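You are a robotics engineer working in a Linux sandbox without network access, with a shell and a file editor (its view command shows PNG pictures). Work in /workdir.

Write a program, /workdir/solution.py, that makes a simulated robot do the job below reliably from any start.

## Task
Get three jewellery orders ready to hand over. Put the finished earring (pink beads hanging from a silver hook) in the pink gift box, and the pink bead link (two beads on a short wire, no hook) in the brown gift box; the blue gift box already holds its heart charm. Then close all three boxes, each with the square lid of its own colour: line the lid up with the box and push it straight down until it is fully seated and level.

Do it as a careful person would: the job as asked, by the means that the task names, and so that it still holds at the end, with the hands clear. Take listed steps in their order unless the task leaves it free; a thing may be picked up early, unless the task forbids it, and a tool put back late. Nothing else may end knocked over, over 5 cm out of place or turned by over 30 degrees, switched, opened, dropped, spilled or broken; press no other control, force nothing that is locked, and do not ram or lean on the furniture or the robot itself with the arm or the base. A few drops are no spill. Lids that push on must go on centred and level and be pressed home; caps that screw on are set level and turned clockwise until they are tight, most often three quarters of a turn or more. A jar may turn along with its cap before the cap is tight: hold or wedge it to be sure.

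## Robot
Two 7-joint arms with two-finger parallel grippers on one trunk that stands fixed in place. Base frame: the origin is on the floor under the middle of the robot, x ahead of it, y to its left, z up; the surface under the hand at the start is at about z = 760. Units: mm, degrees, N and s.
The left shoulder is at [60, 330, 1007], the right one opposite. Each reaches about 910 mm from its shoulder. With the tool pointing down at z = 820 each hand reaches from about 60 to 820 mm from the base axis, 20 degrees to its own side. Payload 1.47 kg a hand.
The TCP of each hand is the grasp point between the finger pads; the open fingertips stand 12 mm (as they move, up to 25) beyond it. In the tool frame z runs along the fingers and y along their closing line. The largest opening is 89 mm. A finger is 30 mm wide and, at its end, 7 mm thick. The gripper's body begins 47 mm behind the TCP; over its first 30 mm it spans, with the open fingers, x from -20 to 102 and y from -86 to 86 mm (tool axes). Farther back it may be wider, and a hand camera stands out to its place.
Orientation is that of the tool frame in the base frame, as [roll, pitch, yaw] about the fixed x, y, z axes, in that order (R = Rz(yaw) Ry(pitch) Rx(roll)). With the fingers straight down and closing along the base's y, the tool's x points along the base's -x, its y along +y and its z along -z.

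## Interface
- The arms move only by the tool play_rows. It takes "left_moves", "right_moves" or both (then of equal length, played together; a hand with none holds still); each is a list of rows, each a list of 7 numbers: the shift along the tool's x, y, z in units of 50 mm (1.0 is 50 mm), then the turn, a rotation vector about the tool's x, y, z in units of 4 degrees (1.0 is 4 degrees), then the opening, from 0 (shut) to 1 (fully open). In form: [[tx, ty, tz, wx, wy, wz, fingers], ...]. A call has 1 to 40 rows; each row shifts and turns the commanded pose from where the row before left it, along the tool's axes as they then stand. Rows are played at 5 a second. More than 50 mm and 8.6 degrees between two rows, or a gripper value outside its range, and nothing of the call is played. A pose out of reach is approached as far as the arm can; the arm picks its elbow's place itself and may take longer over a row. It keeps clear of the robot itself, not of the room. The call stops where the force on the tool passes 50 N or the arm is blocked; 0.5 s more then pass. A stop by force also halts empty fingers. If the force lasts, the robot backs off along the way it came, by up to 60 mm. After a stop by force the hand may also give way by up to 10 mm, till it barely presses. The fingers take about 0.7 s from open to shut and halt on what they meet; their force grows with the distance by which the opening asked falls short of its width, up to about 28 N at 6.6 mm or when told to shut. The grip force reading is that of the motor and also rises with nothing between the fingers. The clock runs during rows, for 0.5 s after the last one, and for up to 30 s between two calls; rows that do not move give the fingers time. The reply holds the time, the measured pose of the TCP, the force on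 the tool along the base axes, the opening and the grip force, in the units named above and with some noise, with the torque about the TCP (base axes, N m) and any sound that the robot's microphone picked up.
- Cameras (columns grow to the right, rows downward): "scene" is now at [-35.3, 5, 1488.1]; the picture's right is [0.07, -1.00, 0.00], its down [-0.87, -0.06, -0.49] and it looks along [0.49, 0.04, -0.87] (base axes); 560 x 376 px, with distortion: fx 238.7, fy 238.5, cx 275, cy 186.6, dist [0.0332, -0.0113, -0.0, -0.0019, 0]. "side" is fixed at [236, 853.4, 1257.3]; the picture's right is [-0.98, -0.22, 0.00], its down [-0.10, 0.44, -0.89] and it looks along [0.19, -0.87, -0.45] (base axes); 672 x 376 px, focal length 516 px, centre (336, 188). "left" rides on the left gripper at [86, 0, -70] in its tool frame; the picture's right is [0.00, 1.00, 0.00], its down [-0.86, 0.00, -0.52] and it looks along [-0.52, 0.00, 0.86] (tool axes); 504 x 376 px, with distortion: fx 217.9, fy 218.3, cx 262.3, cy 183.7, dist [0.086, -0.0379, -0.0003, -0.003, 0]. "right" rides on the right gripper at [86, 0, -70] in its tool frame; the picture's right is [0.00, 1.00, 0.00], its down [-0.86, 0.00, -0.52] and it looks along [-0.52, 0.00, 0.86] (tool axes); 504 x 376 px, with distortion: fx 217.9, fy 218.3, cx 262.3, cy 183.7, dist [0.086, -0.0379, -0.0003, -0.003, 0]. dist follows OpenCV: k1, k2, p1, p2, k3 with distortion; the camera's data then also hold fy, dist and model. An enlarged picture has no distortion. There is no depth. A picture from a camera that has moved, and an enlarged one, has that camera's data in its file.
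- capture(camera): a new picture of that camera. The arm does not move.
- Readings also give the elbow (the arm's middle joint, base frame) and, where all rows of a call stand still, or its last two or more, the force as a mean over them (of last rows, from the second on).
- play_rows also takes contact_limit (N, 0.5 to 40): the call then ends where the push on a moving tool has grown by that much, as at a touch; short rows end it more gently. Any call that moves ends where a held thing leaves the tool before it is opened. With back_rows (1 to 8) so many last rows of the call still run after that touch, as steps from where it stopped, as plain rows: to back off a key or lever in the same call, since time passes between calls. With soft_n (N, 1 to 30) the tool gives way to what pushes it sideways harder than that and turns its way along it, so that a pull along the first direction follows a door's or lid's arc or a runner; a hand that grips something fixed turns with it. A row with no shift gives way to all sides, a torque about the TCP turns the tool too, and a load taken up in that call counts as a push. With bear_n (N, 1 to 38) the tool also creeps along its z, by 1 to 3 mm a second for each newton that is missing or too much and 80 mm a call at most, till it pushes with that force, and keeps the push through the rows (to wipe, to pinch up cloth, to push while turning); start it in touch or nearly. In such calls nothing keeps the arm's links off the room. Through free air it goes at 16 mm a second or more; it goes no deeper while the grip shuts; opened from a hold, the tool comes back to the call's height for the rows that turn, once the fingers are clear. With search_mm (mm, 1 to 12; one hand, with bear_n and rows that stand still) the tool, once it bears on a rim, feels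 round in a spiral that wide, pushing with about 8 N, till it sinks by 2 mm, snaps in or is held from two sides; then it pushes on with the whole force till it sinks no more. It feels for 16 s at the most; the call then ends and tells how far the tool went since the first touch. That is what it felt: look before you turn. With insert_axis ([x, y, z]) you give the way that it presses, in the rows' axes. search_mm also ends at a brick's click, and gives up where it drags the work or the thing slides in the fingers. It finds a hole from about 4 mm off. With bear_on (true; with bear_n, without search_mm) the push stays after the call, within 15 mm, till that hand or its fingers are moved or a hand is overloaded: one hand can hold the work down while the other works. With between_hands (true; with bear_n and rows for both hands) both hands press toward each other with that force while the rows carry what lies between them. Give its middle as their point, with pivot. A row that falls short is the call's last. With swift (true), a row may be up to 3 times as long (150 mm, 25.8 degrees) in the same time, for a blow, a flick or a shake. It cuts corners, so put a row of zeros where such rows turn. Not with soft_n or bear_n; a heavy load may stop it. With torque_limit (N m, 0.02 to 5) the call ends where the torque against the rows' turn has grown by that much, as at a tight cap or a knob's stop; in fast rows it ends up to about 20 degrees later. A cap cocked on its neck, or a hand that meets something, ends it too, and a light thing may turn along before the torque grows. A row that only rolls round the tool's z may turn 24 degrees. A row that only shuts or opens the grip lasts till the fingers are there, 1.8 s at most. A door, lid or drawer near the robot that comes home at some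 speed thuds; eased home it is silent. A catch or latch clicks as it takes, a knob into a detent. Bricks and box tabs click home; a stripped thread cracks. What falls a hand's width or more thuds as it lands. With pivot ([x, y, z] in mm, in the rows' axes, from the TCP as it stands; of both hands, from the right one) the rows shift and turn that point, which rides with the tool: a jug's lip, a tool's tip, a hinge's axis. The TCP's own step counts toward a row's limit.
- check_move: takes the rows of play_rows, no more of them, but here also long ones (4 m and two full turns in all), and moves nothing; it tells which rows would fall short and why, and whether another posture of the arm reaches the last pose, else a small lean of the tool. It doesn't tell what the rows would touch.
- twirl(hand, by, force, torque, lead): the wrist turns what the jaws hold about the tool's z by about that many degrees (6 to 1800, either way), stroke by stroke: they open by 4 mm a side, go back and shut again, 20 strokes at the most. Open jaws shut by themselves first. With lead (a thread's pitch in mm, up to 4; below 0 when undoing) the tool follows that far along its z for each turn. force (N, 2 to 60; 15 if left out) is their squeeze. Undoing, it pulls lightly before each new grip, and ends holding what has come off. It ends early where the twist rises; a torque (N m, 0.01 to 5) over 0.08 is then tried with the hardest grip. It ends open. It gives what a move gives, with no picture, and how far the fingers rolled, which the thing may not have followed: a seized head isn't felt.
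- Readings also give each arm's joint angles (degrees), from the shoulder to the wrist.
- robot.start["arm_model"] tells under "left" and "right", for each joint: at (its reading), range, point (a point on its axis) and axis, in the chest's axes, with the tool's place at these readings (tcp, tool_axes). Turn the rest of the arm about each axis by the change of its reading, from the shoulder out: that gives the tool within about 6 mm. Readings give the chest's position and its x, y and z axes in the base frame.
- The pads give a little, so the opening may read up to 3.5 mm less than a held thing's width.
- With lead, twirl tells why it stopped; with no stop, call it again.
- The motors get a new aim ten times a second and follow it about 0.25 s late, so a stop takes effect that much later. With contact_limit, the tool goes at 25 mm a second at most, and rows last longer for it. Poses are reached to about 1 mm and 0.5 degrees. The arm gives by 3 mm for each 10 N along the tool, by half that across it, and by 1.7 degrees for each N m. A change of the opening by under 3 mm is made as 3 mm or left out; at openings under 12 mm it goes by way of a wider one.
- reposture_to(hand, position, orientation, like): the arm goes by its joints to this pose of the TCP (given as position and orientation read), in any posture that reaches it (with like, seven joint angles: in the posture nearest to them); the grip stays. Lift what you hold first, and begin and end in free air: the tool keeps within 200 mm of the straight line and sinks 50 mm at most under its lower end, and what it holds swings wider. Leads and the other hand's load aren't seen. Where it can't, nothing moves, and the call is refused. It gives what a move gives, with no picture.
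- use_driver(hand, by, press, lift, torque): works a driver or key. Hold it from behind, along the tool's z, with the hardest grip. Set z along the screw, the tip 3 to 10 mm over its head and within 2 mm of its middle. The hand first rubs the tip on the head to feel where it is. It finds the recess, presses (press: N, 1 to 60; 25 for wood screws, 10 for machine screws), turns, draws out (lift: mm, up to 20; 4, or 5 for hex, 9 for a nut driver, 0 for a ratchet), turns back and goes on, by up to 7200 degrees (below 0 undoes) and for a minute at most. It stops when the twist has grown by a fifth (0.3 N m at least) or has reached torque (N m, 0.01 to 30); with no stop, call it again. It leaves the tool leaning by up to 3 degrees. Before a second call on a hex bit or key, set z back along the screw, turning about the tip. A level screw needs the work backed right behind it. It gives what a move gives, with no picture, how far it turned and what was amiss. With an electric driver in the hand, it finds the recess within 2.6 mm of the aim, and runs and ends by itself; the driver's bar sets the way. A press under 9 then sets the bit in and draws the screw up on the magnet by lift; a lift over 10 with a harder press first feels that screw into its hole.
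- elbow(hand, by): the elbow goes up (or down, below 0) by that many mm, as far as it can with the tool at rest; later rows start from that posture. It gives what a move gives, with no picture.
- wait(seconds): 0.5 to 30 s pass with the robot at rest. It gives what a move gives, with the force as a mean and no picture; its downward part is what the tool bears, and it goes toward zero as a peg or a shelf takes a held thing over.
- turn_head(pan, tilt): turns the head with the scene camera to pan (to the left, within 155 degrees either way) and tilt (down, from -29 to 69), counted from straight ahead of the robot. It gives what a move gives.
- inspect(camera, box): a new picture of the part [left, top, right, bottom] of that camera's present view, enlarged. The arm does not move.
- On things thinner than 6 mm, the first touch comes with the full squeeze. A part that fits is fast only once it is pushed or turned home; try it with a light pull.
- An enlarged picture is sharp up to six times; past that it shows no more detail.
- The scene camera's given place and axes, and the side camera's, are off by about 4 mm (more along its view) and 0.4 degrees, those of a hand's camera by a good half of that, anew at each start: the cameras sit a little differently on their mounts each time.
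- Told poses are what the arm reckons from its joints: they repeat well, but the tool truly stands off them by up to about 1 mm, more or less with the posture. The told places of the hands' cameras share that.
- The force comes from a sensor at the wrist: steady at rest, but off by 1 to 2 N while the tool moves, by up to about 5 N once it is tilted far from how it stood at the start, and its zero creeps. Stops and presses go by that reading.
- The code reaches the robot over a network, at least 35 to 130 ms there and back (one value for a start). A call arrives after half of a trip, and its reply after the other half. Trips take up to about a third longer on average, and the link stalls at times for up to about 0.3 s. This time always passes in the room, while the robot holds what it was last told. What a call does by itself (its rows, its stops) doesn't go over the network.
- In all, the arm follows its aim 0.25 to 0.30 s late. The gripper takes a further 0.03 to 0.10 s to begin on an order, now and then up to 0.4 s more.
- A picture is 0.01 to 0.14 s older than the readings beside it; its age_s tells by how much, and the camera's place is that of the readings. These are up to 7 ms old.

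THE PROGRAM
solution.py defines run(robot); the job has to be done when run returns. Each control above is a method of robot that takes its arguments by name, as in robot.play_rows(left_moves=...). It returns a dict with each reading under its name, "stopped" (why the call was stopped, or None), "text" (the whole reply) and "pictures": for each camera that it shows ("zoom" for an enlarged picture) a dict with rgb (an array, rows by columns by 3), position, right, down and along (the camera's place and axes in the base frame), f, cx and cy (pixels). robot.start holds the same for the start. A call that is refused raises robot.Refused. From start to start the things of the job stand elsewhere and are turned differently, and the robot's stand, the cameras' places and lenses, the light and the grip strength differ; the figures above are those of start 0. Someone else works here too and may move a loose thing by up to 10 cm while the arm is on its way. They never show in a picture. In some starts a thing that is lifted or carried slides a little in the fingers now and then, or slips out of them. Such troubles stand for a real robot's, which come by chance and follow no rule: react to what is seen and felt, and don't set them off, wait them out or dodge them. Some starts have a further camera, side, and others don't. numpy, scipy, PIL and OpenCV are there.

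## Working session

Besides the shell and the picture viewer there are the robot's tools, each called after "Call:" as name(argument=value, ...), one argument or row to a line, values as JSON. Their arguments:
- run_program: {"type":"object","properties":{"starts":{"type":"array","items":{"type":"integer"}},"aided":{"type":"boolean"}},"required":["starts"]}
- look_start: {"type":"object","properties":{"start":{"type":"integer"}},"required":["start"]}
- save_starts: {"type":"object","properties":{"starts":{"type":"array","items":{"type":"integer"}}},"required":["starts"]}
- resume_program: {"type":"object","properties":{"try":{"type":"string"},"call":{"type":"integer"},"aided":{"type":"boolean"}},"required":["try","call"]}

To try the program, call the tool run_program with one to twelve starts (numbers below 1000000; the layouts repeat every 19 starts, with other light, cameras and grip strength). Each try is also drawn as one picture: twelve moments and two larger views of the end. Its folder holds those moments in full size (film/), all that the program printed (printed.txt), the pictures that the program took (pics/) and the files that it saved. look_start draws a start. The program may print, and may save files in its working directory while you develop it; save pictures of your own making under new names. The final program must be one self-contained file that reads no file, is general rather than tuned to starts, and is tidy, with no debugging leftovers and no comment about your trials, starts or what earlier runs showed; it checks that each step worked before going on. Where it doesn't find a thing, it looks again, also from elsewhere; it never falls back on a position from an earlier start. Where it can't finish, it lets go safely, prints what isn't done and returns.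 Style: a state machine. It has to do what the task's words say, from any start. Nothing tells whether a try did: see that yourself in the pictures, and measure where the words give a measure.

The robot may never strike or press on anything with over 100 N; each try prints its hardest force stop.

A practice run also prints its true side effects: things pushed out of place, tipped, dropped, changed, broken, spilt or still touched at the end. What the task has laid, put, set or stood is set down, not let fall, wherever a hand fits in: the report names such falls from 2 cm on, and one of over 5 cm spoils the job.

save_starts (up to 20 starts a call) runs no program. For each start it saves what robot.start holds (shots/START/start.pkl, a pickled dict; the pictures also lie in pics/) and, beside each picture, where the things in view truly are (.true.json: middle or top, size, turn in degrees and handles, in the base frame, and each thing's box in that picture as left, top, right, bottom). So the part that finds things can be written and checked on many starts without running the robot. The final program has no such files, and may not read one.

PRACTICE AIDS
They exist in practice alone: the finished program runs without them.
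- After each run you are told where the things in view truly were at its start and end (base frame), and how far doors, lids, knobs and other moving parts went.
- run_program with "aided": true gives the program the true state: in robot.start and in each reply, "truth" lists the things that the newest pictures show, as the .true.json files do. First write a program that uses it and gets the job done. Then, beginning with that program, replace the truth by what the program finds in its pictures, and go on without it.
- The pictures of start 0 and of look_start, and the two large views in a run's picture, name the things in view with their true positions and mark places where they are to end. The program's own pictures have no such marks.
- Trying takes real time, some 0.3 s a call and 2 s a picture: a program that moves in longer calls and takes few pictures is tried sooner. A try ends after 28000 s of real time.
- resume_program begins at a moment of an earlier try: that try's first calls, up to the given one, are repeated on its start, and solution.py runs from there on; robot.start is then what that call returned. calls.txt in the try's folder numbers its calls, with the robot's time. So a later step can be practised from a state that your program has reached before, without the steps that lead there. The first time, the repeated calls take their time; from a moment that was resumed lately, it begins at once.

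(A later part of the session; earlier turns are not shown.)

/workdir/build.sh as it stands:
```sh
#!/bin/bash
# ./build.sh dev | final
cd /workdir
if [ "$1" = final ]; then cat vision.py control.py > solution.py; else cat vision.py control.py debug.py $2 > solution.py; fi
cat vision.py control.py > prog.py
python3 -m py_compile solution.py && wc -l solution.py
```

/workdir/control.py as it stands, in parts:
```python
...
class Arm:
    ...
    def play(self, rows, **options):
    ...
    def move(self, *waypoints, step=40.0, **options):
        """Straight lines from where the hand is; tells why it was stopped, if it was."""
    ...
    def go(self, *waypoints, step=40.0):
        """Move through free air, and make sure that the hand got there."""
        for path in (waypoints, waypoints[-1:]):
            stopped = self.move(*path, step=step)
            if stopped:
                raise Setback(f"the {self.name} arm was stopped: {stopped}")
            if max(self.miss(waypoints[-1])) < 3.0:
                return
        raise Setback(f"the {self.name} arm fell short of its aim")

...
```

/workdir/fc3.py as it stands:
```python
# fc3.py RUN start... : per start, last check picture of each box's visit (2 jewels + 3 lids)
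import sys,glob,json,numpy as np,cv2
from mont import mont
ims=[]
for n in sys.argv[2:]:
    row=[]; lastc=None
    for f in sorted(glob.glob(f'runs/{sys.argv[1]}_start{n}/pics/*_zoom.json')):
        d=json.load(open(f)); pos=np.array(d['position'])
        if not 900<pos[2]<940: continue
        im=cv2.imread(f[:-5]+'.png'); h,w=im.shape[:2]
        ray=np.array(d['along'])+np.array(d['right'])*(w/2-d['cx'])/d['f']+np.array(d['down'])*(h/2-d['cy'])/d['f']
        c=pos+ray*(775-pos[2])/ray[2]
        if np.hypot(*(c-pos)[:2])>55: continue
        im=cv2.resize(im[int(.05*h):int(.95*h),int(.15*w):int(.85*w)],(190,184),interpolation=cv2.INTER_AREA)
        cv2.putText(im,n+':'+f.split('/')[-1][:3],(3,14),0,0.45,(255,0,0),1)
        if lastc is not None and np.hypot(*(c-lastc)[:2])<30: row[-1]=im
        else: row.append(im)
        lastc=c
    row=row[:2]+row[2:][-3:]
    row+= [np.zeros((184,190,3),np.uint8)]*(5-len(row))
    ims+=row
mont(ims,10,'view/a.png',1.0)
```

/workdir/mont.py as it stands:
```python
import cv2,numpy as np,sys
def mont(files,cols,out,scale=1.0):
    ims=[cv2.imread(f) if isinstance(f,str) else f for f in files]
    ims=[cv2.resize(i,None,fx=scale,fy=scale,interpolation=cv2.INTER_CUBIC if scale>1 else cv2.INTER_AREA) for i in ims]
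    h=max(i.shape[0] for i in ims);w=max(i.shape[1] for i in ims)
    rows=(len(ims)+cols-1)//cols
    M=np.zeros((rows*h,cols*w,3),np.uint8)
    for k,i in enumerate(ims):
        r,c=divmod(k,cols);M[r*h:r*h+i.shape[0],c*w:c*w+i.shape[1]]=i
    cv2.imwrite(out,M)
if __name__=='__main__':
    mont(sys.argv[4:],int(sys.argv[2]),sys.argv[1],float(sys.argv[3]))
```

```bash
cd /workdir && cat > solution.py <<'E'
def run(robot):
    print(" | ".join(l for l in robot.start["text"].split("\n") if not l.startswith(("right", "chest", "head"))))
    print(" | ".join(l for l in robot.wait(seconds=1)["text"].split("\n") if l.startswith(("left_pos", "left_or", "left_j"))))
E
grep -c "" /dev/null; grep -h "fell short" runs/*/log.txt | sort | uniq -c; grep -l "fell short" runs/*/log.txt | tr '\n' ' '
```

```text
0
      5 !! setback the left arm fell short of its aim
      6 !! setback the right arm fell short of its aim
      3 !! the left arm fell short of its aim
      6 !! the right arm fell short of its aim
runs/008_start3/log.txt runs/013_start12/log.txt runs/016_start11/log.txt runs/025_start11/log.txt runs/030_start111/log.txt runs/031_start100/log.txt runs/031_start111/log.txt runs/054_start12/log.txt 
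```

Call:
resume_program(
  try="058_start201",
  call=43,
)

```text
start 201: the program ran to its end; ended at 66 s after 1 calls; force stops 0; side effects: none; picture: runs/060_start201/film.png
truly, at the start (base frame, mm): gift box middle [356.0, -111.0, 773.0], turned 22.0 degrees; gift box middle [473.0, -60.0, 773.0], turned -84.0 degrees; gift box lid middle [480.0, -372.0, 766.0], turned -113.0 degrees; gift box lid middle [347.0, -237.0, 766.0], turned 131.0 degrees; gift box lid middle [575.0, 484.0, 766.0], turned -17.0 degrees; gift box middle [480.0, 110.0, 773.0], turned -90.0 degrees; kitchen scale tare button middle [574.0, 615.0, 779.0], slid to -0.0 (shut 0.0, open 2.0); sorting dish middle [650.0, -200.0, 772.0], turned -90.0 degrees; round-nose pliers handle middle [582.0, -55.0, 766.0], turned to -0.0 degrees (shut 0.0, open 15.0); kitchen scale middle [660.0, 670.0, 769.0], turned -90.0 degrees; round-nose pliers middle [607.0, -52.0, 766.0], turned -90.0 degrees; sorting dish middle [630.0, 380.0, 772.0], turned -90.0 degrees; brass bangle middle [670.0, -370.0, 762.0], turned -90.0 degrees; steel bangle middle [700.0, -285.0, 762.0], turned -90.0 degrees
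truly, at the end (base frame, mm): gift box middle [356.0, -111.0, 773.0], turned 22.0 degrees; gift box middle [472.0, -60.0, 773.0], turned -84.0 degrees; gift box lid middle [480.0, -372.0, 766.0], turned -113.0 degrees; gift box lid middle [347.0, -237.0, 766.0], turned 131.0 degrees; gift box lid middle [575.0, 484.0, 766.0], turned -17.0 degrees; gift box middle [480.0, 110.0, 773.0], turned -90.0 degrees; flat-nose pliers handle middle [784.0, 25.0, 764.0], turned to -0.0 degrees (shut 0.0, open 24.0); bead tub lid middle [851.0, 192.0, 764.0], turned -90.0 degrees; flat-nose pliers middle [789.0, -14.0, 765.0], turned -90.0 degrees; rubber stamp middle [940.0, 70.0, 793.0], turned -82.0 degrees; round-nose pliers middle [607.0, -52.0, 766.0], turned -90.0 degrees; round-nose pliers handle middle [582.0, -55.0, 766.0], turned to -0.0 degrees (shut 0.0, open 15.0); heart charm middle [489.0, 110.0, 762.0], turned -90.0 degrees; phone middle [822.0, -104.0, 764.0], turned -105.0 degrees; bead tub middle [885.0, 350.0, 780.0], turned -90.0 degrees; sorting dish middle [630.0, 380.0, 772.0], turned -90.0 degrees
truly, parts that move: kitchen scale tare button slides from 0 (shut) to 2 (open) mm: -0 at the start, -0 to -0 on the way, -0 at the end; round-nose pliers handle turns from 0 (shut) to 15 (open) degrees: -0 at the start, -0 to -0 on the way, -0 at the end; flat-nose pliers handle turns from 0 (shut) to 24 (open) degrees: -0 at the start, -0 to -0 on the way, -0 at the end
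clock: 64.4 | left_position: [730.1, 124.5, 827.8] | left_orientation: [180.0, 0.0, -149.2] | left_force: [0.3, 0.2, 2.0] | left_torque: [-0.02, 0.02, -0.02] | left_opening: 88.8 | left_grasp_force: 0.4 | left_joint angles: [-5.4, 69.7, 57.2, 48.9, -52.9, 81.0, -114.7] | left_elbow: [348.2, 313.1, 1081.8] | left joints allow a turn about the tool's z of: [60.0, -300.0]
left_position: [728.8, 124.9, 823.9] | left_orientation: [179.9, -0.1, -149.3] | left_joint angles: [-5.8, 69.7, 57.1, 49.9, -53.0, 80.5, -114.5]
```

```bash
cd /workdir && python3 - <<'E'
s=open('control.py').read()
old='''        """Move through free air, and make sure that the hand got there."""
        for path in (waypoints, waypoints[-1:]):
            stopped = self.move(*path, step=step)
'''
new='''        """Move through free air, and make sure that the hand got there; it may need a moment."""
        for path in (waypoints, None, waypoints[-1:], None):
            stopped = self.move(*path, step=step) if path else self.play([[0] * 6] * 3)
'''
assert old in s
open('control.py','w').write(s.replace(old,new))
E
./build.sh final && awk 'length>100' solution.py | wc -l && cp solution.py final_061.py
```

```text
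1420 solution.py
0
```

Call:
run_program(
  starts=[203,204,205,206,207,208,209,210,211,212,213,214],
)

```text
start 203: the program ran to its end; ended at 226 s after 178 calls; force stops 0; side effects: none; picture: runs/061_start203/film.png
truly, at the start (base frame, mm): gift box middle [389.0, 26.0, 773.0], turned -91.0 degrees; gift box middle [493.0, -4.0, 773.0], turned 80.0 degrees; gift box lid middle [535.0, -248.0, 766.0], turned -6.0 degrees; gift box lid middle [384.0, -107.0, 766.0], turned 162.0 degrees; gift box lid middle [373.0, 312.0, 766.0], turned -153.0 degrees; gift box middle [480.0, 110.0, 773.0], turned -90.0 degrees; heart charm middle [489.0, 110.0, 762.0], turned -90.0 degrees; round-nose pliers handle middle [582.0, -55.0, 766.0], turned to -0.0 degrees (shut 0.0, open 15.0); round-nose pliers middle [607.0, -52.0, 766.0], turned -90.0 degrees; sorting dish middle [650.0, -200.0, 772.0], turned -90.0 degrees; sorting dish middle [630.0, 380.0, 772.0], turned -90.0 degrees; steel bangle middle [700.0, -285.0, 762.0], turned -90.0 degrees; brass bangle middle [670.0, -370.0, 762.0], turned -90.0 degrees; sponge middle [630.0, -480.0, 776.0]; flat-nose pliers handle middle [784.0, 25.0, 764.0], turned to -0.0 degrees (shut 0.0, open 24.0); flat-nose pliers middle [789.0, -14.0, 765.0], turned -90.0 degrees
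truly, at the end (base frame, mm): gift box middle [390.0, 26.0, 773.0], turned -91.0 degrees; gift box middle [490.0, -4.0, 773.0], turned 79.0 degrees; gift box lid middle [491.0, -4.0, 781.0], turned 79.0 degrees; gift box lid middle [390.0, 27.0, 781.0], turned 179.0 degrees; gift box lid middle [480.0, 111.0, 781.0], turned 180.0 degrees; gift box middle [480.0, 110.0, 773.0], turned -90.0 degrees; sponge middle [630.0, -480.0, 776.0]
truly, parts that move: round-nose pliers handle turns from 0 (shut) to 15 (open) degrees: -0 at the start, -0 to -0 on the way, -0 at the end; flat-nose pliers handle turns from 0 (shut) to 24 (open) degrees: -0 at the start, -0 to -0 on the way, -0 at the end; kitchen scale tare button slides from 0 (shut) to 2 (open) mm: -0 at the start, -0 to -0 on the way, -0 at the end; bead drop turns from -125 (shut) to 125 (open) degrees: -60.6 at the start, -60.6 to -17.1 on the way, -34.2 at the end
pink: the lid caught on the rim
blue: the lid slid in the fingers
Both pieces are packed and all three boxes are closed.

start 204: the program ran to its end; ended at 262 s after 186 calls; force stops 0; side effects: none; picture: runs/061_start204/film.png
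truly, at the start (base frame, mm): gift box middle [418.0, -70.0, 773.0], turned 109.0 degrees; bead earring middle [370.0, -352.0, 761.0], turned 174.0 degrees; gift box middle [376.0, 97.0, 773.0], turned 22.0 degrees; gift box lid middle [552.0, -292.0, 766.0], turned 107.0 degrees; gift box lid middle [530.0, -147.0, 766.0], turned -163.0 degrees; gift box lid middle [434.0, 456.0, 766.0], turned -85.0 degrees; gift box middle [480.0, 110.0, 773.0], turned -90.0 degrees; heart charm middle [489.0, 110.0, 762.0], turned -90.0 degrees; bead drop middle [369.0, -336.0, 763.0], turned to -60.6 degrees (shut -125.0, open 125.0); round-nose pliers handle middle [582.0, -55.0, 766.0], turned to -0.0 degrees (shut 0.0, open 15.0); sorting dish middle [650.0, -200.0, 772.0], turned -90.0 degrees; round-nose pliers middle [607.0, -52.0, 766.0], turned -90.0 degrees; sorting dish middle [630.0, 380.0, 772.0], turned -90.0 degrees; steel bangle middle [700.0, -285.0, 762.0], turned -90.0 degrees; brass bangle middle [670.0, -370.0, 762.0], turned -90.0 degrees
truly, at the end (base frame, mm): gift box middle [419.0, -69.0, 773.0], turned 109.0 degrees; gift box middle [377.0, 98.0, 773.0], turned 23.0 degrees; gift box lid middle [377.0, 98.0, 781.0], turned -157.0 degrees; gift box lid middle [419.0, -69.0, 781.0], turned -161.0 degrees; gift box lid middle [480.0, 108.0, 781.0], turned 180.0 degrees; gift box middle [481.0, 108.0, 773.0], turned -90.0 degrees; kitchen scale tare button middle [574.0, 615.0, 779.0], slid to -0.0 (shut 0.0, open 2.0); sponge middle [630.0, -480.0, 776.0]
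truly, parts that move: bead drop turns from -125 (shut) to 125 (open) degrees: -60.6 at the start, -60.6 to -0.1 on the way, -33 at the end; round-nose pliers handle turns from 0 (shut) to 15 (open) degrees: -0 at the start, -0 to -0 on the way, -0 at the end; kitchen scale tare button slides from 0 (shut) to 2 (open) mm: -0 at the start, -0 to -0 on the way, -0 at the end; top drawer unit drawer slides from 0 (shut) to 455 (open) mm: 0 at the start, 0 to 0 on the way, 0 at the end; flat-nose pliers handle turns from 0 (shut) to 24 (open) degrees: -0 at the start, -0 to -0 on the way, -0 at the end; pin end turns from 0 (shut) to 85 (open) degrees: -0 at the start, -0 to -0 on the way, -0 at the end; pin end turns from 0 (shut) to 85 (open) degrees: -0 at the start, -0 to -0 on the way, -0 at the end; pin end turns from 0 (shut) to 85 (open) degrees: -0 at the start, -0 to -0 on the way, -0 at the end
earring: the fingers did not close on the beads
Both pieces are packed and all three boxes are closed.

start 205: the program ran to its end; ended at 229 s after 164 calls; force stops 0; side effects: none; picture: runs/061_start205/film.png
truly, at the start (base frame, mm): gift box middle [409.0, 47.0, 773.0], turned 35.0 degrees; gift box middle [583.0, -32.0, 773.0], turned 160.0 degrees; gift box lid middle [585.0, -344.0, 766.0], turned -160.0 degrees; gift box lid middle [413.0, -100.0, 766.0], turned -172.0 degrees; gift box lid middle [475.0, 233.0, 766.0], turned -133.0 degrees; gift box middle [530.0, 110.0, 773.0], turned -90.0 degrees; kitchen scale tare button middle [624.0, 615.0, 779.0], slid to -0.0 (shut 0.0, open 2.0); round-nose pliers handle middle [632.0, -55.0, 766.0], turned to -0.0 degrees (shut 0.0, open 15.0); round-nose pliers middle [657.0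, -52.0, 766.0], turned -90.0 degrees; sorting dish middle [700.0, -200.0, 772.0], turned -90.0 degrees; heart charm middle [539.0, 110.0, 762.0], turned -90.0 degrees; steel bangle middle [750.0, -285.0, 762.0], turned -90.0 degrees; brass bangle middle [720.0, -370.0, 762.0], turned -90.0 degrees; kitchen scale middle [710.0, 670.0, 769.0], turned -90.0 degrees
truly, at the end (base frame, mm): gift box middle [408.0, 47.0, 773.0], turned 36.0 degrees; gift box middle [582.0, -34.0, 773.0], turned 160.0 degrees; gift box lid middle [583.0, -34.0, 781.0], turned -110.0 degrees; gift box lid middle [408.0, 46.0, 781.0], turned 126.0 degrees; gift box lid middle [530.0, 110.0, 781.0], turned 180.0 degrees; gift box middle [531.0, 110.0, 773.0], turned -90.0 degrees; kitchen scale tare button middle [624.0, 615.0, 779.0], slid to -0.0 (shut 0.0, open 2.0)
truly, parts that move: kitchen scale tare button slides from 0 (shut) to 2 (open) mm: -0 at the start, -0 to -0 on the way, -0 at the end; round-nose pliers handle turns from 0 (shut) to 15 (open) degrees: -0 at the start, -0 to -0 on the way, -0 at the end; flat-nose pliers handle turns from 0 (shut) to 24 (open) degrees: -0 at the start, -0 to -0 on the way, -0 at the end; bead drop turns from -125 (shut) to 125 (open) degrees: -60.6 at the start, -60.6 to -13.8 on the way, -35.7 at the end; resin lamp key slides from 0 (shut) to 2 (open) mm: -0 at the start, -0 to -0 on the way, -0 at the end; top drawer unit drawer slides from 0 (shut) to 455 (open) mm: 0 at the start, 0 to 0 on the way, 0 at the end
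Both pieces are packed and all three boxes are closed.

start 206: the program ran to its end; ended at 249 s after 187 calls; force stops 0; side effects: none; picture: runs/061_start206/film.png
truly, at the start (base frame, mm): gift box middle [269.0, 164.0, 773.0], turned 174.0 degrees; gift box middle [253.0, 57.0, 773.0], turned 113.0 degrees; gift box lid middle [329.0, -269.0, 766.0], turned -12.0 degrees; gift box lid middle [343.0, -167.0, 766.0], turned 175.0 degrees; gift box lid middle [422.0, 306.0, 766.0], turned -180.0 degrees; gift box middle [380.0, 160.0, 773.0], turned -90.0 degrees; sorting dish middle [550.0, -150.0, 772.0], turned -90.0 degrees; round-nose pliers handle middle [482.0, -5.0, 766.0], turned to -0.0 degrees (shut 0.0, open 15.0); round-nose pliers middle [507.0, -2.0, 766.0], turned -90.0 degrees; heart charm middle [389.0, 160.0, 762.0], turned -90.0 degrees; steel bangle middle [600.0, -235.0, 762.0], turned -90.0 degrees; brass bangle middle [570.0, -320.0, 762.0], turned -90.0 degrees; sorting dish middle [530.0, 430.0, 772.0], turned -90.0 degrees; heart charm middle [700.0, -72.0, 770.0], turned 20.0 degrees; heart charm middle [703.0, -22.0, 770.0], turned 25.0 degrees; heart charm middle [734.0, -95.0, 770.0], turned -65.0 degrees
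truly, at the end (base frame, mm): gift box middle [269.0, 164.0, 773.0], turned 174.0 degrees; gift box middle [253.0, 59.0, 773.0], turned 113.0 degrees; gift box lid middle [252.0, 59.0, 781.0], turned 113.0 degrees; gift box lid middle [269.0, 164.0, 781.0], turned 174.0 degrees; gift box lid middle [381.0, 160.0, 781.0], turned 90.0 degrees; gift box middle [381.0, 159.0, 773.0], turned -90.0 degrees; water jug middle [580.0, -575.0, 832.0], turned -70.0 degrees; kitchen scale tare button middle [474.0, 665.0, 779.0], slid to -0.0 (shut 0.0, open 2.0); sponge middle [530.0, -430.0, 776.0]; sorting dish middle [530.0, 430.0, 772.0], turned -90.0 degrees; sorting dish middle [610.0, 520.0, 772.0], turned -90.0 degrees; brass bangle middle [570.0, -320.0, 762.0], turned -90.0 degrees; kitchen scale middle [560.0, 720.0, 769.0], turned -90.0 degrees
truly, parts that move: round-nose pliers handle turns from 0 (shut) to 15 (open) degrees: -0 at the start, -0 to -0 on the way, -0 at the end; kitchen scale tare button slides from 0 (shut) to 2 (open) mm: -0 at the start, -0 to -0 on the way, -0 at the end; bead drop turns from -125 (shut) to 125 (open) degrees: -60.6 at the start, -60.6 to -16.3 on the way, -34.4 at the end; phone side button slides from 0 (shut) to 1 (open) mm: -0 at the start, -0 to -0 on the way, -0 at the end; flat-nose pliers handle turns from 0 (shut) to 24 (open) degrees: -0 at the start, -0 to -0 on the way, -0 at the end; hook eye turns from 0 (shut) to 70 (open) degrees: -0 at the start, -0 to -0 on the way, -0 at the end; hook eye turns from 0 (shut) to 70 (open) degrees: -0 at the start, -0 to -0 on the way, -0 at the end; hook eye turns from 0 (shut) to 70 (open) degrees: -0 at the start, -0 to -0 on the way, -0 at the end
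pink: the lid caught on the rim
brown: the lid slid in the fingers
Both pieces are packed and all three boxes are closed.

start 207: the program ran to its end; ended at 245 s after 176 calls; force stops 0; side effects: none; picture: runs/061_start207/film.png
truly, at the start (base frame, mm): bead link middle [526.0, 210.0, 763.0], turned -75.0 degrees; gift box middle [377.0, -22.0, 773.0], turned -164.0 degrees; gift box middle [386.0, 106.0, 773.0], turned -160.0 degrees; gift box lid middle [511.0, -161.0, 766.0], turned 150.0 degrees; gift box lid middle [369.0, -228.0, 766.0], turned 72.0 degrees; gift box lid middle [408.0, 376.0, 766.0], turned 119.0 degrees; gift box middle [480.0, 110.0, 773.0], turned -90.0 degrees; heart charm middle [489.0, 110.0, 762.0], turned -90.0 degrees; round-nose pliers handle middle [582.0, -55.0, 766.0], turned to -0.0 degrees (shut 0.0, open 15.0); round-nose pliers middle [607.0, -52.0, 766.0], turned -90.0 degrees; sorting dish middle [650.0, -200.0, 772.0], turned -90.0 degrees; bead drop middle [530.0, -420.0, 763.0], turned to -60.6 degrees (shut -125.0, open 125.0); steel bangle middle [700.0, -285.0, 762.0], turned -90.0 degrees; brass bangle middle [670.0, -370.0, 762.0], turned -90.0 degrees; sorting dish middle [630.0, 380.0, 772.0], turned -90.0 degrees
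truly, at the end (base frame, mm): gift box middle [376.0, -21.0, 773.0], turned -164.0 degrees; gift box middle [387.0, 104.0, 773.0], turned -160.0 degrees; gift box lid middle [387.0, 104.0, 781.0], turned -160.0 degrees; gift box lid middle [376.0, -22.0, 781.0], turned 106.0 degrees; gift box lid middle [480.0, 109.0, 781.0], turned 0.0 degrees; gift box middle [480.0, 109.0, 773.0], turned -90.0 degrees; kitchen scale tare button middle [574.0, 615.0, 779.0], slid to -0.0 (shut 0.0, open 2.0); sponge middle [630.0, -480.0, 776.0]
truly, parts that move: round-nose pliers handle turns from 0 (shut) to 15 (open) degrees: -0 at the start, -0 to -0 on the way, -0 at the end; bead drop turns from -125 (shut) to 125 (open) degrees: -60.6 at the start, -60.6 to 12.5 on the way, -35.2 at the end; kitchen scale tare button slides from 0 (shut) to 2 (open) mm: -0 at the start, -0 to -0 on the way, -0 at the end; cleaner time key slides from 0 (shut) to 2 (open) mm: -0 at the start, -0 to -0 on the way, -0 at the end; flat-nose pliers handle turns from 0 (shut) to 24 (open) degrees: -0 at the start, -0 to -0 on the way, -0 at the end
Both pieces are packed and all three boxes are closed.

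start 208: the program ran to its end; ended at 201 s after 158 calls; force stops 0; side effects: none; picture: runs/061_start208/film.png
truly, at the start (base frame, mm): gift box middle [380.0, 30.0, 773.0], turned 17.0 degrees; gift box middle [514.0, -72.0, 773.0], turned 26.0 degrees; gift box lid middle [340.0, -74.0, 766.0], turned 7.0 degrees; gift box lid middle [522.0, -343.0, 766.0], turned 162.0 degrees; gift box lid middle [492.0, 309.0, 766.0], turned 16.0 degrees; gift box middle [480.0, 60.0, 773.0], turned -90.0 degrees; heart charm middle [489.0, 60.0, 762.0], turned -90.0 degrees; bead drop middle [408.0, -332.0, 763.0], turned to -60.6 degrees (shut -125.0, open 125.0); sorting dish middle [630.0, 330.0, 772.0], turned -90.0 degrees; round-nose pliers handle middle [582.0, -105.0, 766.0], turned to -0.0 degrees (shut 0.0, open 15.0); round-nose pliers middle [607.0, -102.0, 766.0], turned -90.0 degrees; sorting dish middle [650.0, -250.0, 772.0], turned -90.0 degrees; steel bangle middle [700.0, -335.0, 762.0], turned -90.0 degrees; brass bangle middle [670.0, -420.0, 762.0], turned -90.0 degrees; sorting dish middle [710.0, 420.0, 772.0], turned -90.0 degrees
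truly, at the end (base frame, mm): gift box middle [380.0, 31.0, 773.0], turned 18.0 degrees; gift box middle [514.0, -70.0, 773.0], turned 26.0 degrees; gift box lid middle [514.0, -70.0, 781.0], turned -64.0 degrees; gift box lid middle [380.0, 30.0, 781.0], turned -72.0 degrees; gift box lid middle [481.0, 59.0, 781.0], turned -90.0 degrees; gift box middle [481.0, 59.0, 773.0], turned -90.0 degrees; kitchen scale tare button middle [574.0, 565.0, 779.0], slid to -0.0 (shut 0.0, open 2.0); sponge middle [630.0, -530.0, 776.0]
truly, parts that move: bead drop turns from -125 (shut) to 125 (open) degrees: -60.6 at the start, -60.6 to 7.9 on the way, -29.9 at the end; round-nose pliers handle turns from 0 (shut) to 15 (open) degrees: -0 at the start, -0 to -0 on the way, -0 at the end; kitchen scale tare button slides from 0 (shut) to 2 (open) mm: -0 at the start, -0 to -0 on the way, -0 at the end; flat-nose pliers handle turns from 0 (shut) to 24 (open) degrees: -0 at the start, -0 to -0 on the way, -0 at the end
Both pieces are packed and all three boxes are closed.

start 209: the program ran to its end; ended at 283 s after 209 calls; force stops 0; side effects: none; picture: runs/061_start209/film.png
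truly, at the start (base frame, mm): gift box middle [344.0, -22.0, 773.0], turned -69.0 degrees; gift box middle [488.0, -68.0, 773.0], turned 152.0 degrees; gift box lid middle [429.0, -323.0, 766.0], turned 112.0 degrees; gift box lid middle [345.0, -160.0, 766.0], turned 160.0 degrees; gift box lid middle [360.0, 162.0, 766.0], turned 70.0 degrees; gift box middle [480.0, 160.0, 773.0], turned -90.0 degrees; heart charm middle [489.0, 160.0, 762.0], turned -90.0 degrees; round-nose pliers handle middle [582.0, -5.0, 766.0], turned to -0.0 degrees (shut 0.0, open 15.0); round-nose pliers middle [607.0, -1.0, 766.0], turned -90.0 degrees; bead drop middle [529.0, -296.0, 763.0], turned to -60.6 degrees (shut -125.0, open 125.0); sorting dish middle [650.0, -150.0, 772.0], turned -90.0 degrees; flat-nose pliers handle middle [784.0, 75.0, 764.0], turned to -0.0 degrees (shut 0.0, open 24.0)
truly, at the end (base frame, mm): gift box middle [344.0, -21.0, 773.0], turned -69.0 degrees; gift box middle [488.0, -66.0, 773.0], turned 152.0 degrees; gift box lid middle [488.0, -66.0, 781.0], turned 152.0 degrees; gift box lid middle [344.0, -21.0, 781.0], turned -69.0 degrees; gift box lid middle [481.0, 160.0, 781.0], turned 0.0 degrees; gift box middle [481.0, 159.0, 773.0], turned -90.0 degrees; sponge middle [630.0, -430.0, 776.0]; sorting dish middle [630.0, 430.0, 772.0], turned -90.0 degrees; water jug middle [680.0, -575.0, 832.0], turned -70.0 degrees
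truly, parts that move: round-nose pliers handle turns from 0 (shut) to 15 (open) degrees: -0 at the start, -0 to -0 on the way, -0 at the end; bead drop turns from -125 (shut) to 125 (open) degrees: -60.6 at the start, -70.7 to 25.9 on the way, -22.6 at the end; flat-nose pliers handle turns from 0 (shut) to 24 (open) degrees: -0 at the start, -0 to -0 on the way, -0 at the end; kitchen scale tare button slides from 0 (shut) to 2 (open) mm: -0 at the start, -0 to -0 on the way, -0 at the end; cleaner time key slides from 0 (shut) to 2 (open) mm: -0 at the start, -0 to -0 on the way, -0 at the end; cleaner start key slides from 0 (shut) to 2 (open) mm: -0 at the start, -0 to -0 on the way, -0 at the end
pink: the lid caught on the rim
pink: the lid caught on the rim
brown: the lid caught on the rim
Both pieces are packed and all three boxes are closed.

start 210: the program ran to its end; ended at 252 s after 180 calls; force stops 0; side effects: none; picture: runs/061_start210/film.png
truly, at the start (base frame, mm): gift box middle [379.0, 83.0, 773.0], turned -172.0 degrees; gift box middle [491.0, -14.0, 773.0], turned -89.0 degrees; gift box lid middle [498.0, -112.0, 766.0], turned 118.0 degrees; gift box lid middle [364.0, -8.0, 766.0], turned 87.0 degrees; gift box lid middle [420.0, 494.0, 766.0], turned 90.0 degrees; gift box middle [480.0, 160.0, 773.0], turned -90.0 degrees; heart charm middle [489.0, 160.0, 762.0], turned -90.0 degrees; sorting dish middle [630.0, 430.0, 772.0], turned -90.0 degrees; round-nose pliers handle middle [582.0, -5.0, 766.0], turned to -0.0 degrees (shut 0.0, open 15.0); round-nose pliers middle [607.0, -1.0, 766.0], turned -90.0 degrees; sorting dish middle [650.0, -150.0, 772.0], turned -90.0 degrees; sorting dish middle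 [710.0, 520.0, 772.0], turned -90.0 degrees; kitchen scale tare button middle [574.0, 665.0, 779.0], slid to -0.0 (shut 0.0, open 2.0)
truly, at the end (base frame, mm): gift box middle [381.0, 82.0, 773.0], turned -172.0 degrees; gift box middle [492.0, -15.0, 773.0], turned -89.0 degrees; gift box lid middle [492.0, -14.0, 781.0], turned -178.0 degrees; gift box lid middle [382.0, 81.0, 781.0], turned 8.0 degrees; gift box lid middle [481.0, 158.0, 781.0], turned 0.0 degrees; gift box middle [481.0, 159.0, 773.0], turned -90.0 degrees; kitchen scale tare button middle [574.0, 665.0, 779.0], slid to -0.0 (shut 0.0, open 2.0); sponge middle [630.0, -430.0, 776.0]; sorting dish middle [630.0, 430.0, 772.0], turned -90.0 degrees; water jug middle [680.0, -575.0, 832.0], turned -70.0 degrees
truly, parts that move: round-nose pliers handle turns from 0 (shut) to 15 (open) degrees: -0 at the start, -0 to -0 on the way, -0 at the end; kitchen scale tare button slides from 0 (shut) to 2 (open) mm: -0 at the start, -0 to -0 on the way, -0 at the end; flat-nose pliers handle turns from 0 (shut) to 24 (open) degrees: -0 at the start, -0 to -0 on the way, -0 at the end; bead drop turns from -125 (shut) to 125 (open) degrees: -60.6 at the start, -67.9 to 33.5 on the way, 32.5 at the end; hook eye turns from 0 (shut) to 70 (open) degrees: -0 at the start, -0 to -0 on the way, -0 at the end
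pink: the lid caught on the rim
Both pieces are packed and all three boxes are closed.

start 211: the program ran to its end; ended at 241 s after 169 calls; force stops 0; side effects: none; picture: runs/061_start211/film.png
truly, at the start (base frame, mm): gift box middle [484.0, -137.0, 773.0], turned -130.0 degrees; bead earring middle [519.0, -242.0, 761.0], turned 140.0 degrees; gift box middle [387.0, 25.0, 773.0], turned -110.0 degrees; gift box lid middle [369.0, -221.0, 766.0], turned 11.0 degrees; gift box lid middle [473.0, -403.0, 766.0], turned -29.0 degrees; gift box lid middle [400.0, 371.0, 766.0], turned 8.0 degrees; gift box middle [480.0, 60.0, 773.0], turned -90.0 degrees; bead drop middle [527.0, -228.0, 763.0], turned to -60.6 degrees (shut -125.0, open 125.0); sorting dish middle [650.0, -250.0, 772.0], turned -90.0 degrees; kitchen scale tare button middle [574.0, 565.0, 779.0], slid to -0.0 (shut 0.0, open 2.0); steel bangle middle [700.0, -335.0, 762.0], turned -90.0 degrees; brass bangle middle [670.0, -420.0, 762.0], turned -90.0 degrees; kitchen scale middle [660.0, 620.0, 769.0], turned -90.0 degrees; round-nose pliers handle middle [582.0, -105.0, 766.0], turned to -0.0 degrees (shut 0.0, open 15.0); round-nose pliers middle [607.0, -102.0, 766.0], turned -90.0 degrees; sponge middle [630.0, -530.0, 776.0]
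truly, at the end (base frame, mm): gift box middle [485.0, -137.0, 773.0], turned -130.0 degrees; gift box middle [388.0, 27.0, 773.0], turned -110.0 degrees; gift box lid middle [389.0, 27.0, 781.0], turned 70.0 degrees; gift box lid middle [486.0, -137.0, 781.0], turned 140.0 degrees; gift box lid middle [480.0, 59.0, 781.0], turned -90.0 degrees; gift box middle [480.0, 60.0, 773.0], turned -90.0 degrees; kitchen scale tare button middle [574.0, 565.0, 779.0], slid to -0.0 (shut 0.0, open 2.0); sponge middle [630.0, -530.0, 776.0]
truly, parts that move: bead drop turns from -125 (shut) to 125 (open) degrees: -60.6 at the start, -67.8 to -13.1 on the way, -31.7 at the end; kitchen scale tare button slides from 0 (shut) to 2 (open) mm: -0 at the start, -0 to -0 on the way, -0 at the end; round-nose pliers handle turns from 0 (shut) to 15 (open) degrees: -0 at the start, -0 to -0 on the way, -0 at the end; flat-nose pliers handle turns from 0 (shut) to 24 (open) degrees: -0 at the start, -0 to -0 on the way, -0 at the end; hook eye turns from 0 (shut) to 70 (open) degrees: -0 at the start, -0 to -0 on the way, -0 at the end; hook eye turns from 0 (shut) to 70 (open) degrees: -0 at the start, -0 to -0 on the way, -0 at the end; hook eye turns from 0 (shut) to 70 (open) degrees: -0 at the start, -0 to -0 on the way, -0 at the end
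Both pieces are packed and all three boxes are closed.

start 212: the program ran to its end; ended at 245 s after 185 calls; force stops 0; side effects: none; picture: runs/061_start212/film.png
truly, at the start (base frame, mm): gift box middle [449.0, -136.0, 773.0], turned 149.0 degrees; gift box middle [475.0, 103.0, 773.0], turned -79.0 degrees; gift box lid middle [583.0, -110.0, 766.0], turned 144.0 degrees; gift box lid middle [448.0, -347.0, 766.0], turned -82.0 degrees; gift box lid middle [601.0, 492.0, 766.0], turned -147.0 degrees; gift box middle [580.0, 160.0, 773.0], turned -90.0 degrees; heart charm middle [589.0, 160.0, 762.0], turned -90.0 degrees; bead drop middle [531.0, -256.0, 763.0], turned to -60.6 degrees (shut -125.0, open 125.0); round-nose pliers handle middle [682.0, -5.0, 766.0], turned to -0.0 degrees (shut 0.0, open 15.0); round-nose pliers middle [707.0, -2.0, 766.0], turned -90.0 degrees; sorting dish middle [750.0, -150.0, 772.0], turned -90.0 degrees
truly, at the end (base frame, mm): gift box middle [450.0, -135.0, 773.0], turned 149.0 degrees; gift box middle [473.0, 103.0, 773.0], turned -79.0 degrees; gift box lid middle [473.0, 103.0, 781.0], turned -169.0 degrees; gift box lid middle [450.0, -134.0, 781.0], turned -31.0 degrees; gift box lid middle [580.0, 159.0, 781.0], turned 180.0 degrees; gift box middle [580.0, 160.0, 773.0], turned -90.0 degrees
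truly, parts that move: bead drop turns from -125 (shut) to 125 (open) degrees: -60.6 at the start, -60.6 to -5 on the way, -5.1 at the end; round-nose pliers handle turns from 0 (shut) to 15 (open) degrees: -0 at the start, -0 to -0 on the way, -0 at the end; top drawer unit drawer slides from 0 (shut) to 455 (open) mm: 0 at the start, 0 to 0 on the way, 0 at the end; flat-nose pliers handle turns from 0 (shut) to 24 (open) degrees: -0 at the start, -0 to -0 on the way, -0 at the end; kitchen scale tare button slides from 0 (shut) to 2 (open) mm: -0 at the start, -0 to -0 on the way, -0 at the end
pink: the lid caught on the rim
pink: the lid caught on the rim
Both pieces are packed and all three boxes are closed.

start 213: the program ran to its end; ended at 226 s after 176 calls; force stops 0; side effects: none; picture: runs/061_start213/film.png
truly, at the start (base frame, mm): bead link middle [523.0, 31.0, 763.0], turned -62.0 degrees; gift box middle [469.0, -85.0, 773.0], turned 144.0 degrees; gift box middle [564.0, -234.0, 773.0], turned -78.0 degrees; gift box lid middle [565.0, -336.0, 766.0], turned -6.0 degrees; gift box lid middle [572.0, -111.0, 766.0], turned -82.0 degrees; gift box lid middle [601.0, 485.0, 766.0], turned 33.0 degrees; gift box middle [530.0, 110.0, 773.0], turned -90.0 degrees; heart charm middle [539.0, 110.0, 762.0], turned -90.0 degrees; bead drop middle [438.0, -340.0, 763.0], turned to -60.6 degrees (shut -125.0, open 125.0); round-nose pliers handle middle [632.0, -55.0, 766.0], turned to -0.0 degrees (shut 0.0, open 15.0); round-nose pliers middle [657.0, -52.0, 766.0], turned -90.0 degrees; sorting dish middle [700.0, -200.0, 772.0], turned -90.0 degrees; sorting dish middle [680.0, 380.0, 772.0], turned -90.0 degrees
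truly, at the end (base frame, mm): bead link middle [470.0, -86.0, 765.0], turned -35.0 degrees; gift box middle [470.0, -85.0, 773.0], turned 145.0 degrees; gift box middle [566.0, -235.0, 773.0], turned -78.0 degrees; gift box lid middle [566.0, -234.0, 781.0], turned 12.0 degrees; gift box lid middle [470.0, -85.0, 781.0], turned 55.0 degrees; gift box lid middle [530.0, 109.0, 781.0], turned -90.0 degrees; gift box middle [530.0, 109.0, 773.0], turned -90.0 degrees
truly, parts that move: bead drop turns from -125 (shut) to 125 (open) degrees: -60.6 at the start, -60.6 to -16.7 on the way, -34 at the end; round-nose pliers handle turns from 0 (shut) to 15 (open) degrees: -0 at the start, -0 to -0 on the way, -0 at the end; kitchen scale tare button slides from 0 (shut) to 2 (open) mm: -0 at the start, -0 to -0 on the way, -0 at the end; top drawer unit drawer slides from 0 (shut) to 455 (open) mm: 0 at the start, 0 to 0 on the way, 0 at the end; cleaner time key slides from 0 (shut) to 2 (open) mm: -0 at the start, -0 to -0 on the way, -0 at the end; flat-nose pliers handle turns from 0 (shut) to 24 (open) degrees: -0 at the start, -0 to -0 on the way, -0 at the end
brown: the lid caught on the rim
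Both pieces are packed and all three boxes are closed.

start 214: the program ran to its end; ended at 253 s after 189 calls; force stops 0; side effects: none; picture: runs/061_start214/film.png
truly, at the start (base frame, mm): bead link middle [527.0, 206.0, 763.0], turned 67.0 degrees; gift box middle [342.0, 95.0, 773.0], turned -124.0 degrees; gift box middle [458.0, -1.0, 773.0], turned 100.0 degrees; gift box lid middle [485.0, -352.0, 766.0], turned 143.0 degrees; gift box lid middle [337.0, -167.0, 766.0], turned 28.0 degrees; gift box lid middle [377.0, 266.0, 766.0], turned -5.0 degrees; gift box middle [480.0, 110.0, 773.0], turned -90.0 degrees; heart charm middle [489.0, 110.0, 762.0], turned -90.0 degrees; round-nose pliers handle middle [582.0, -55.0, 766.0], turned to -0.0 degrees (shut 0.0, open 15.0); round-nose pliers middle [607.0, -52.0, 766.0], turned -90.0 degrees; sorting dish middle [650.0, -200.0, 772.0], turned -90.0 degrees; sorting dish middle [630.0, 380.0, 772.0], turned -90.0 degrees; steel bangle middle [700.0, -285.0, 762.0], turned -90.0 degrees; brass bangle middle [670.0, -370.0, 762.0], turned -90.0 degrees; sponge middle [630.0, -480.0, 776.0]
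truly, at the end (base frame, mm): gift box middle [342.0, 96.0, 773.0], turned -125.0 degrees; gift box middle [458.0, 0.0, 773.0], turned 100.0 degrees; gift box lid middle [457.0, 0.0, 781.0], turned -170.0 degrees; gift box lid middle [342.0, 96.0, 781.0], turned 55.0 degrees; gift box lid middle [481.0, 110.0, 781.0], turned -90.0 degrees; gift box middle [481.0, 110.0, 773.0], turned -90.0 degrees; sponge middle [630.0, -480.0, 776.0]
truly, parts that move: round-nose pliers handle turns from 0 (shut) to 15 (open) degrees: -0 at the start, -0 to -0 on the way, -0 at the end; kitchen scale tare button slides from 0 (shut) to 2 (open) mm: -0 at the start, -0 to -0 on the way, -0 at the end; cleaner time key slides from 0 (shut) to 2 (open) mm: -0 at the start, -0 to -0 on the way, -0 at the end; cleaner lid turns from 0 (shut) to 100 (open) degrees: -0 at the start, -0 to -0 on the way, -0 at the end; bead drop turns from -125 (shut) to 125 (open) degrees: -60.6 at the start, -60.6 to -14.3 on the way, -44.5 at the end; flat-nose pliers handle turns from 0 (shut) to 24 (open) degrees: -0 at the start, -0 to -0 on the way, -0 at the end; pin end turns from 0 (shut) to 85 (open) degrees: -0 at the start, -0 to -0 on the way, -0 at the end; pin end turns from 0 (shut) to 85 (open) degrees: -0 at the start, -0 to -0 on the way, -0 at the end
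pink: the fingers did not close on the lid alone
Both pieces are packed and all three boxes are closed.
```

```bash
cd /workdir; python3 fc3.py 061 203 204 205 206 207 208 209 210 211 212 213 214; cat runs/061_start*/printed.txt | sed 's/^[a-z]*: //' | sort | uniq -c
```

```text
     12 Both pieces are packed and all three boxes are closed.
      1 the fingers did not close on the beads
      1 the fingers did not close on the lid alone
      9 the lid caught on the rim
      2 the lid slid in the fingers
```

View /workdir/view/a.png

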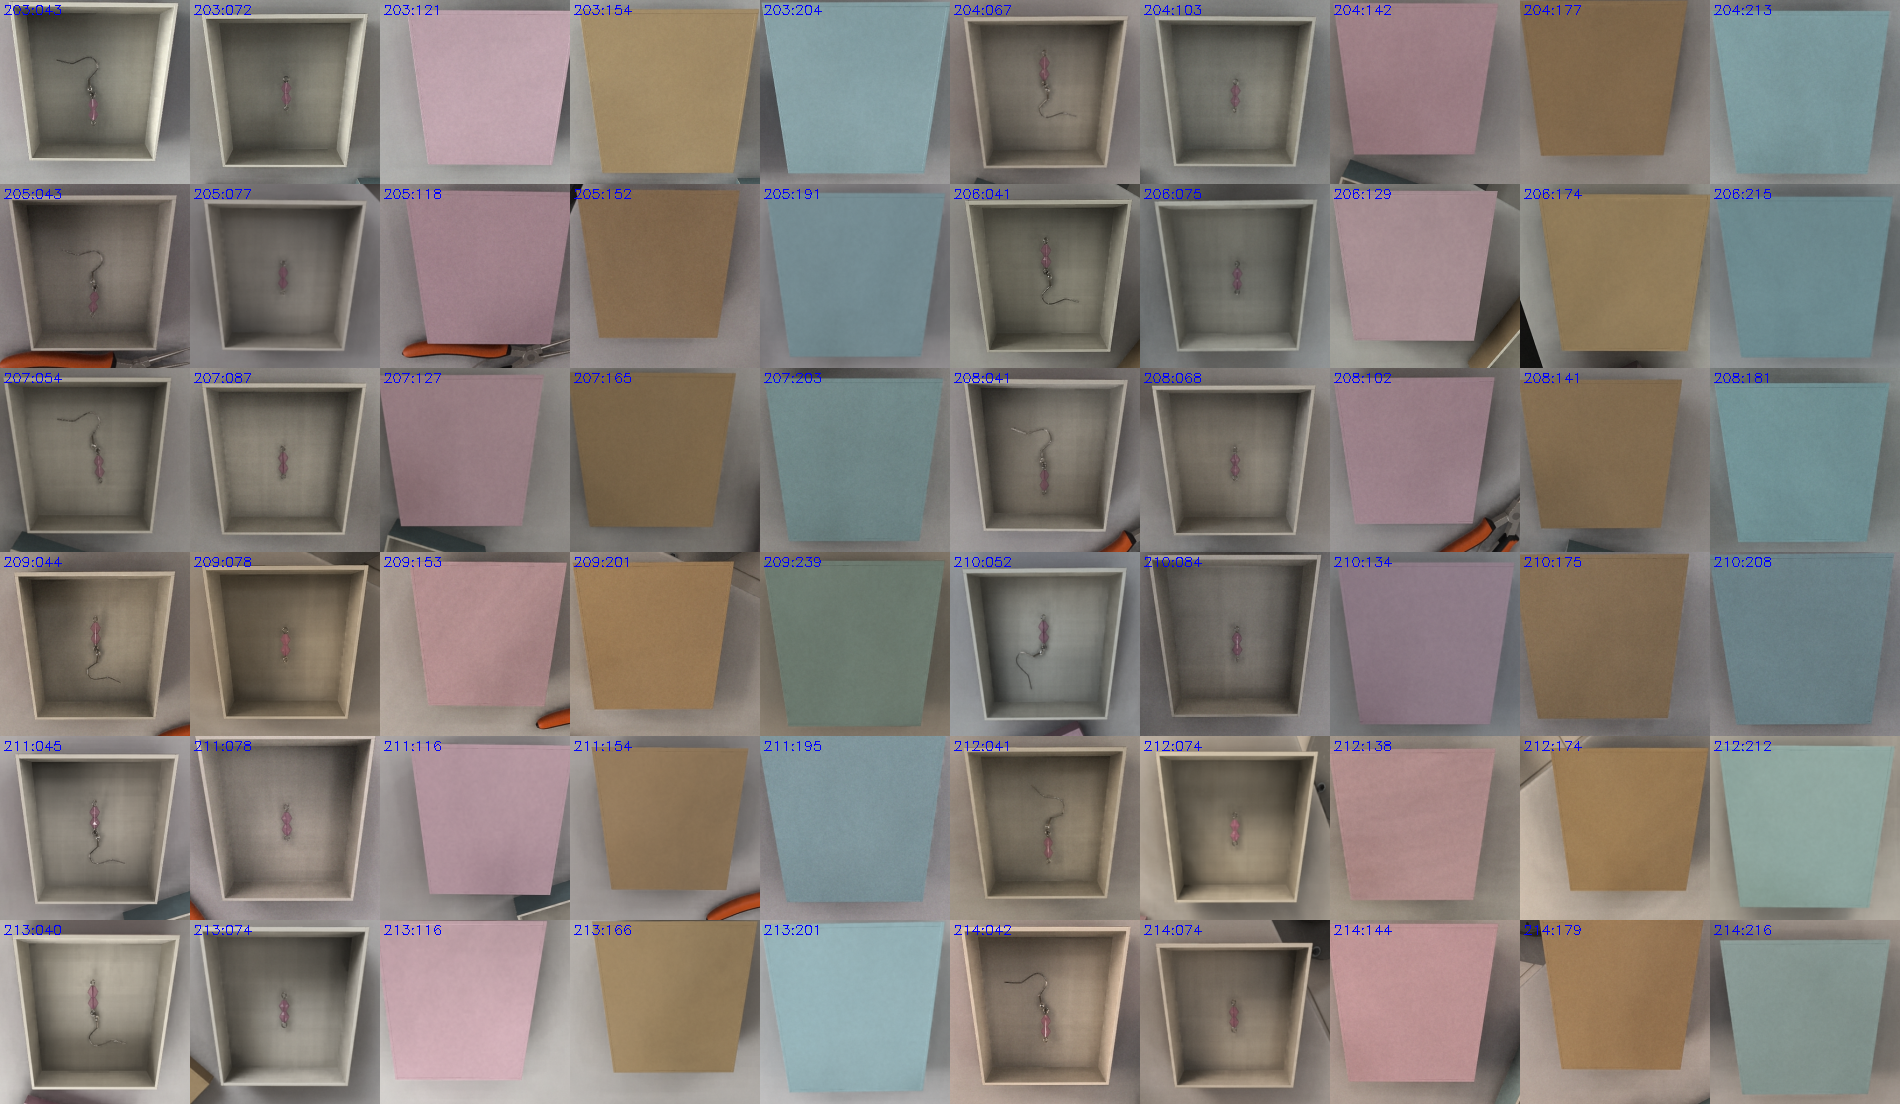

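```bash
cd /workdir; cmp solution.py final_061.py
```

```text
(no output)
```

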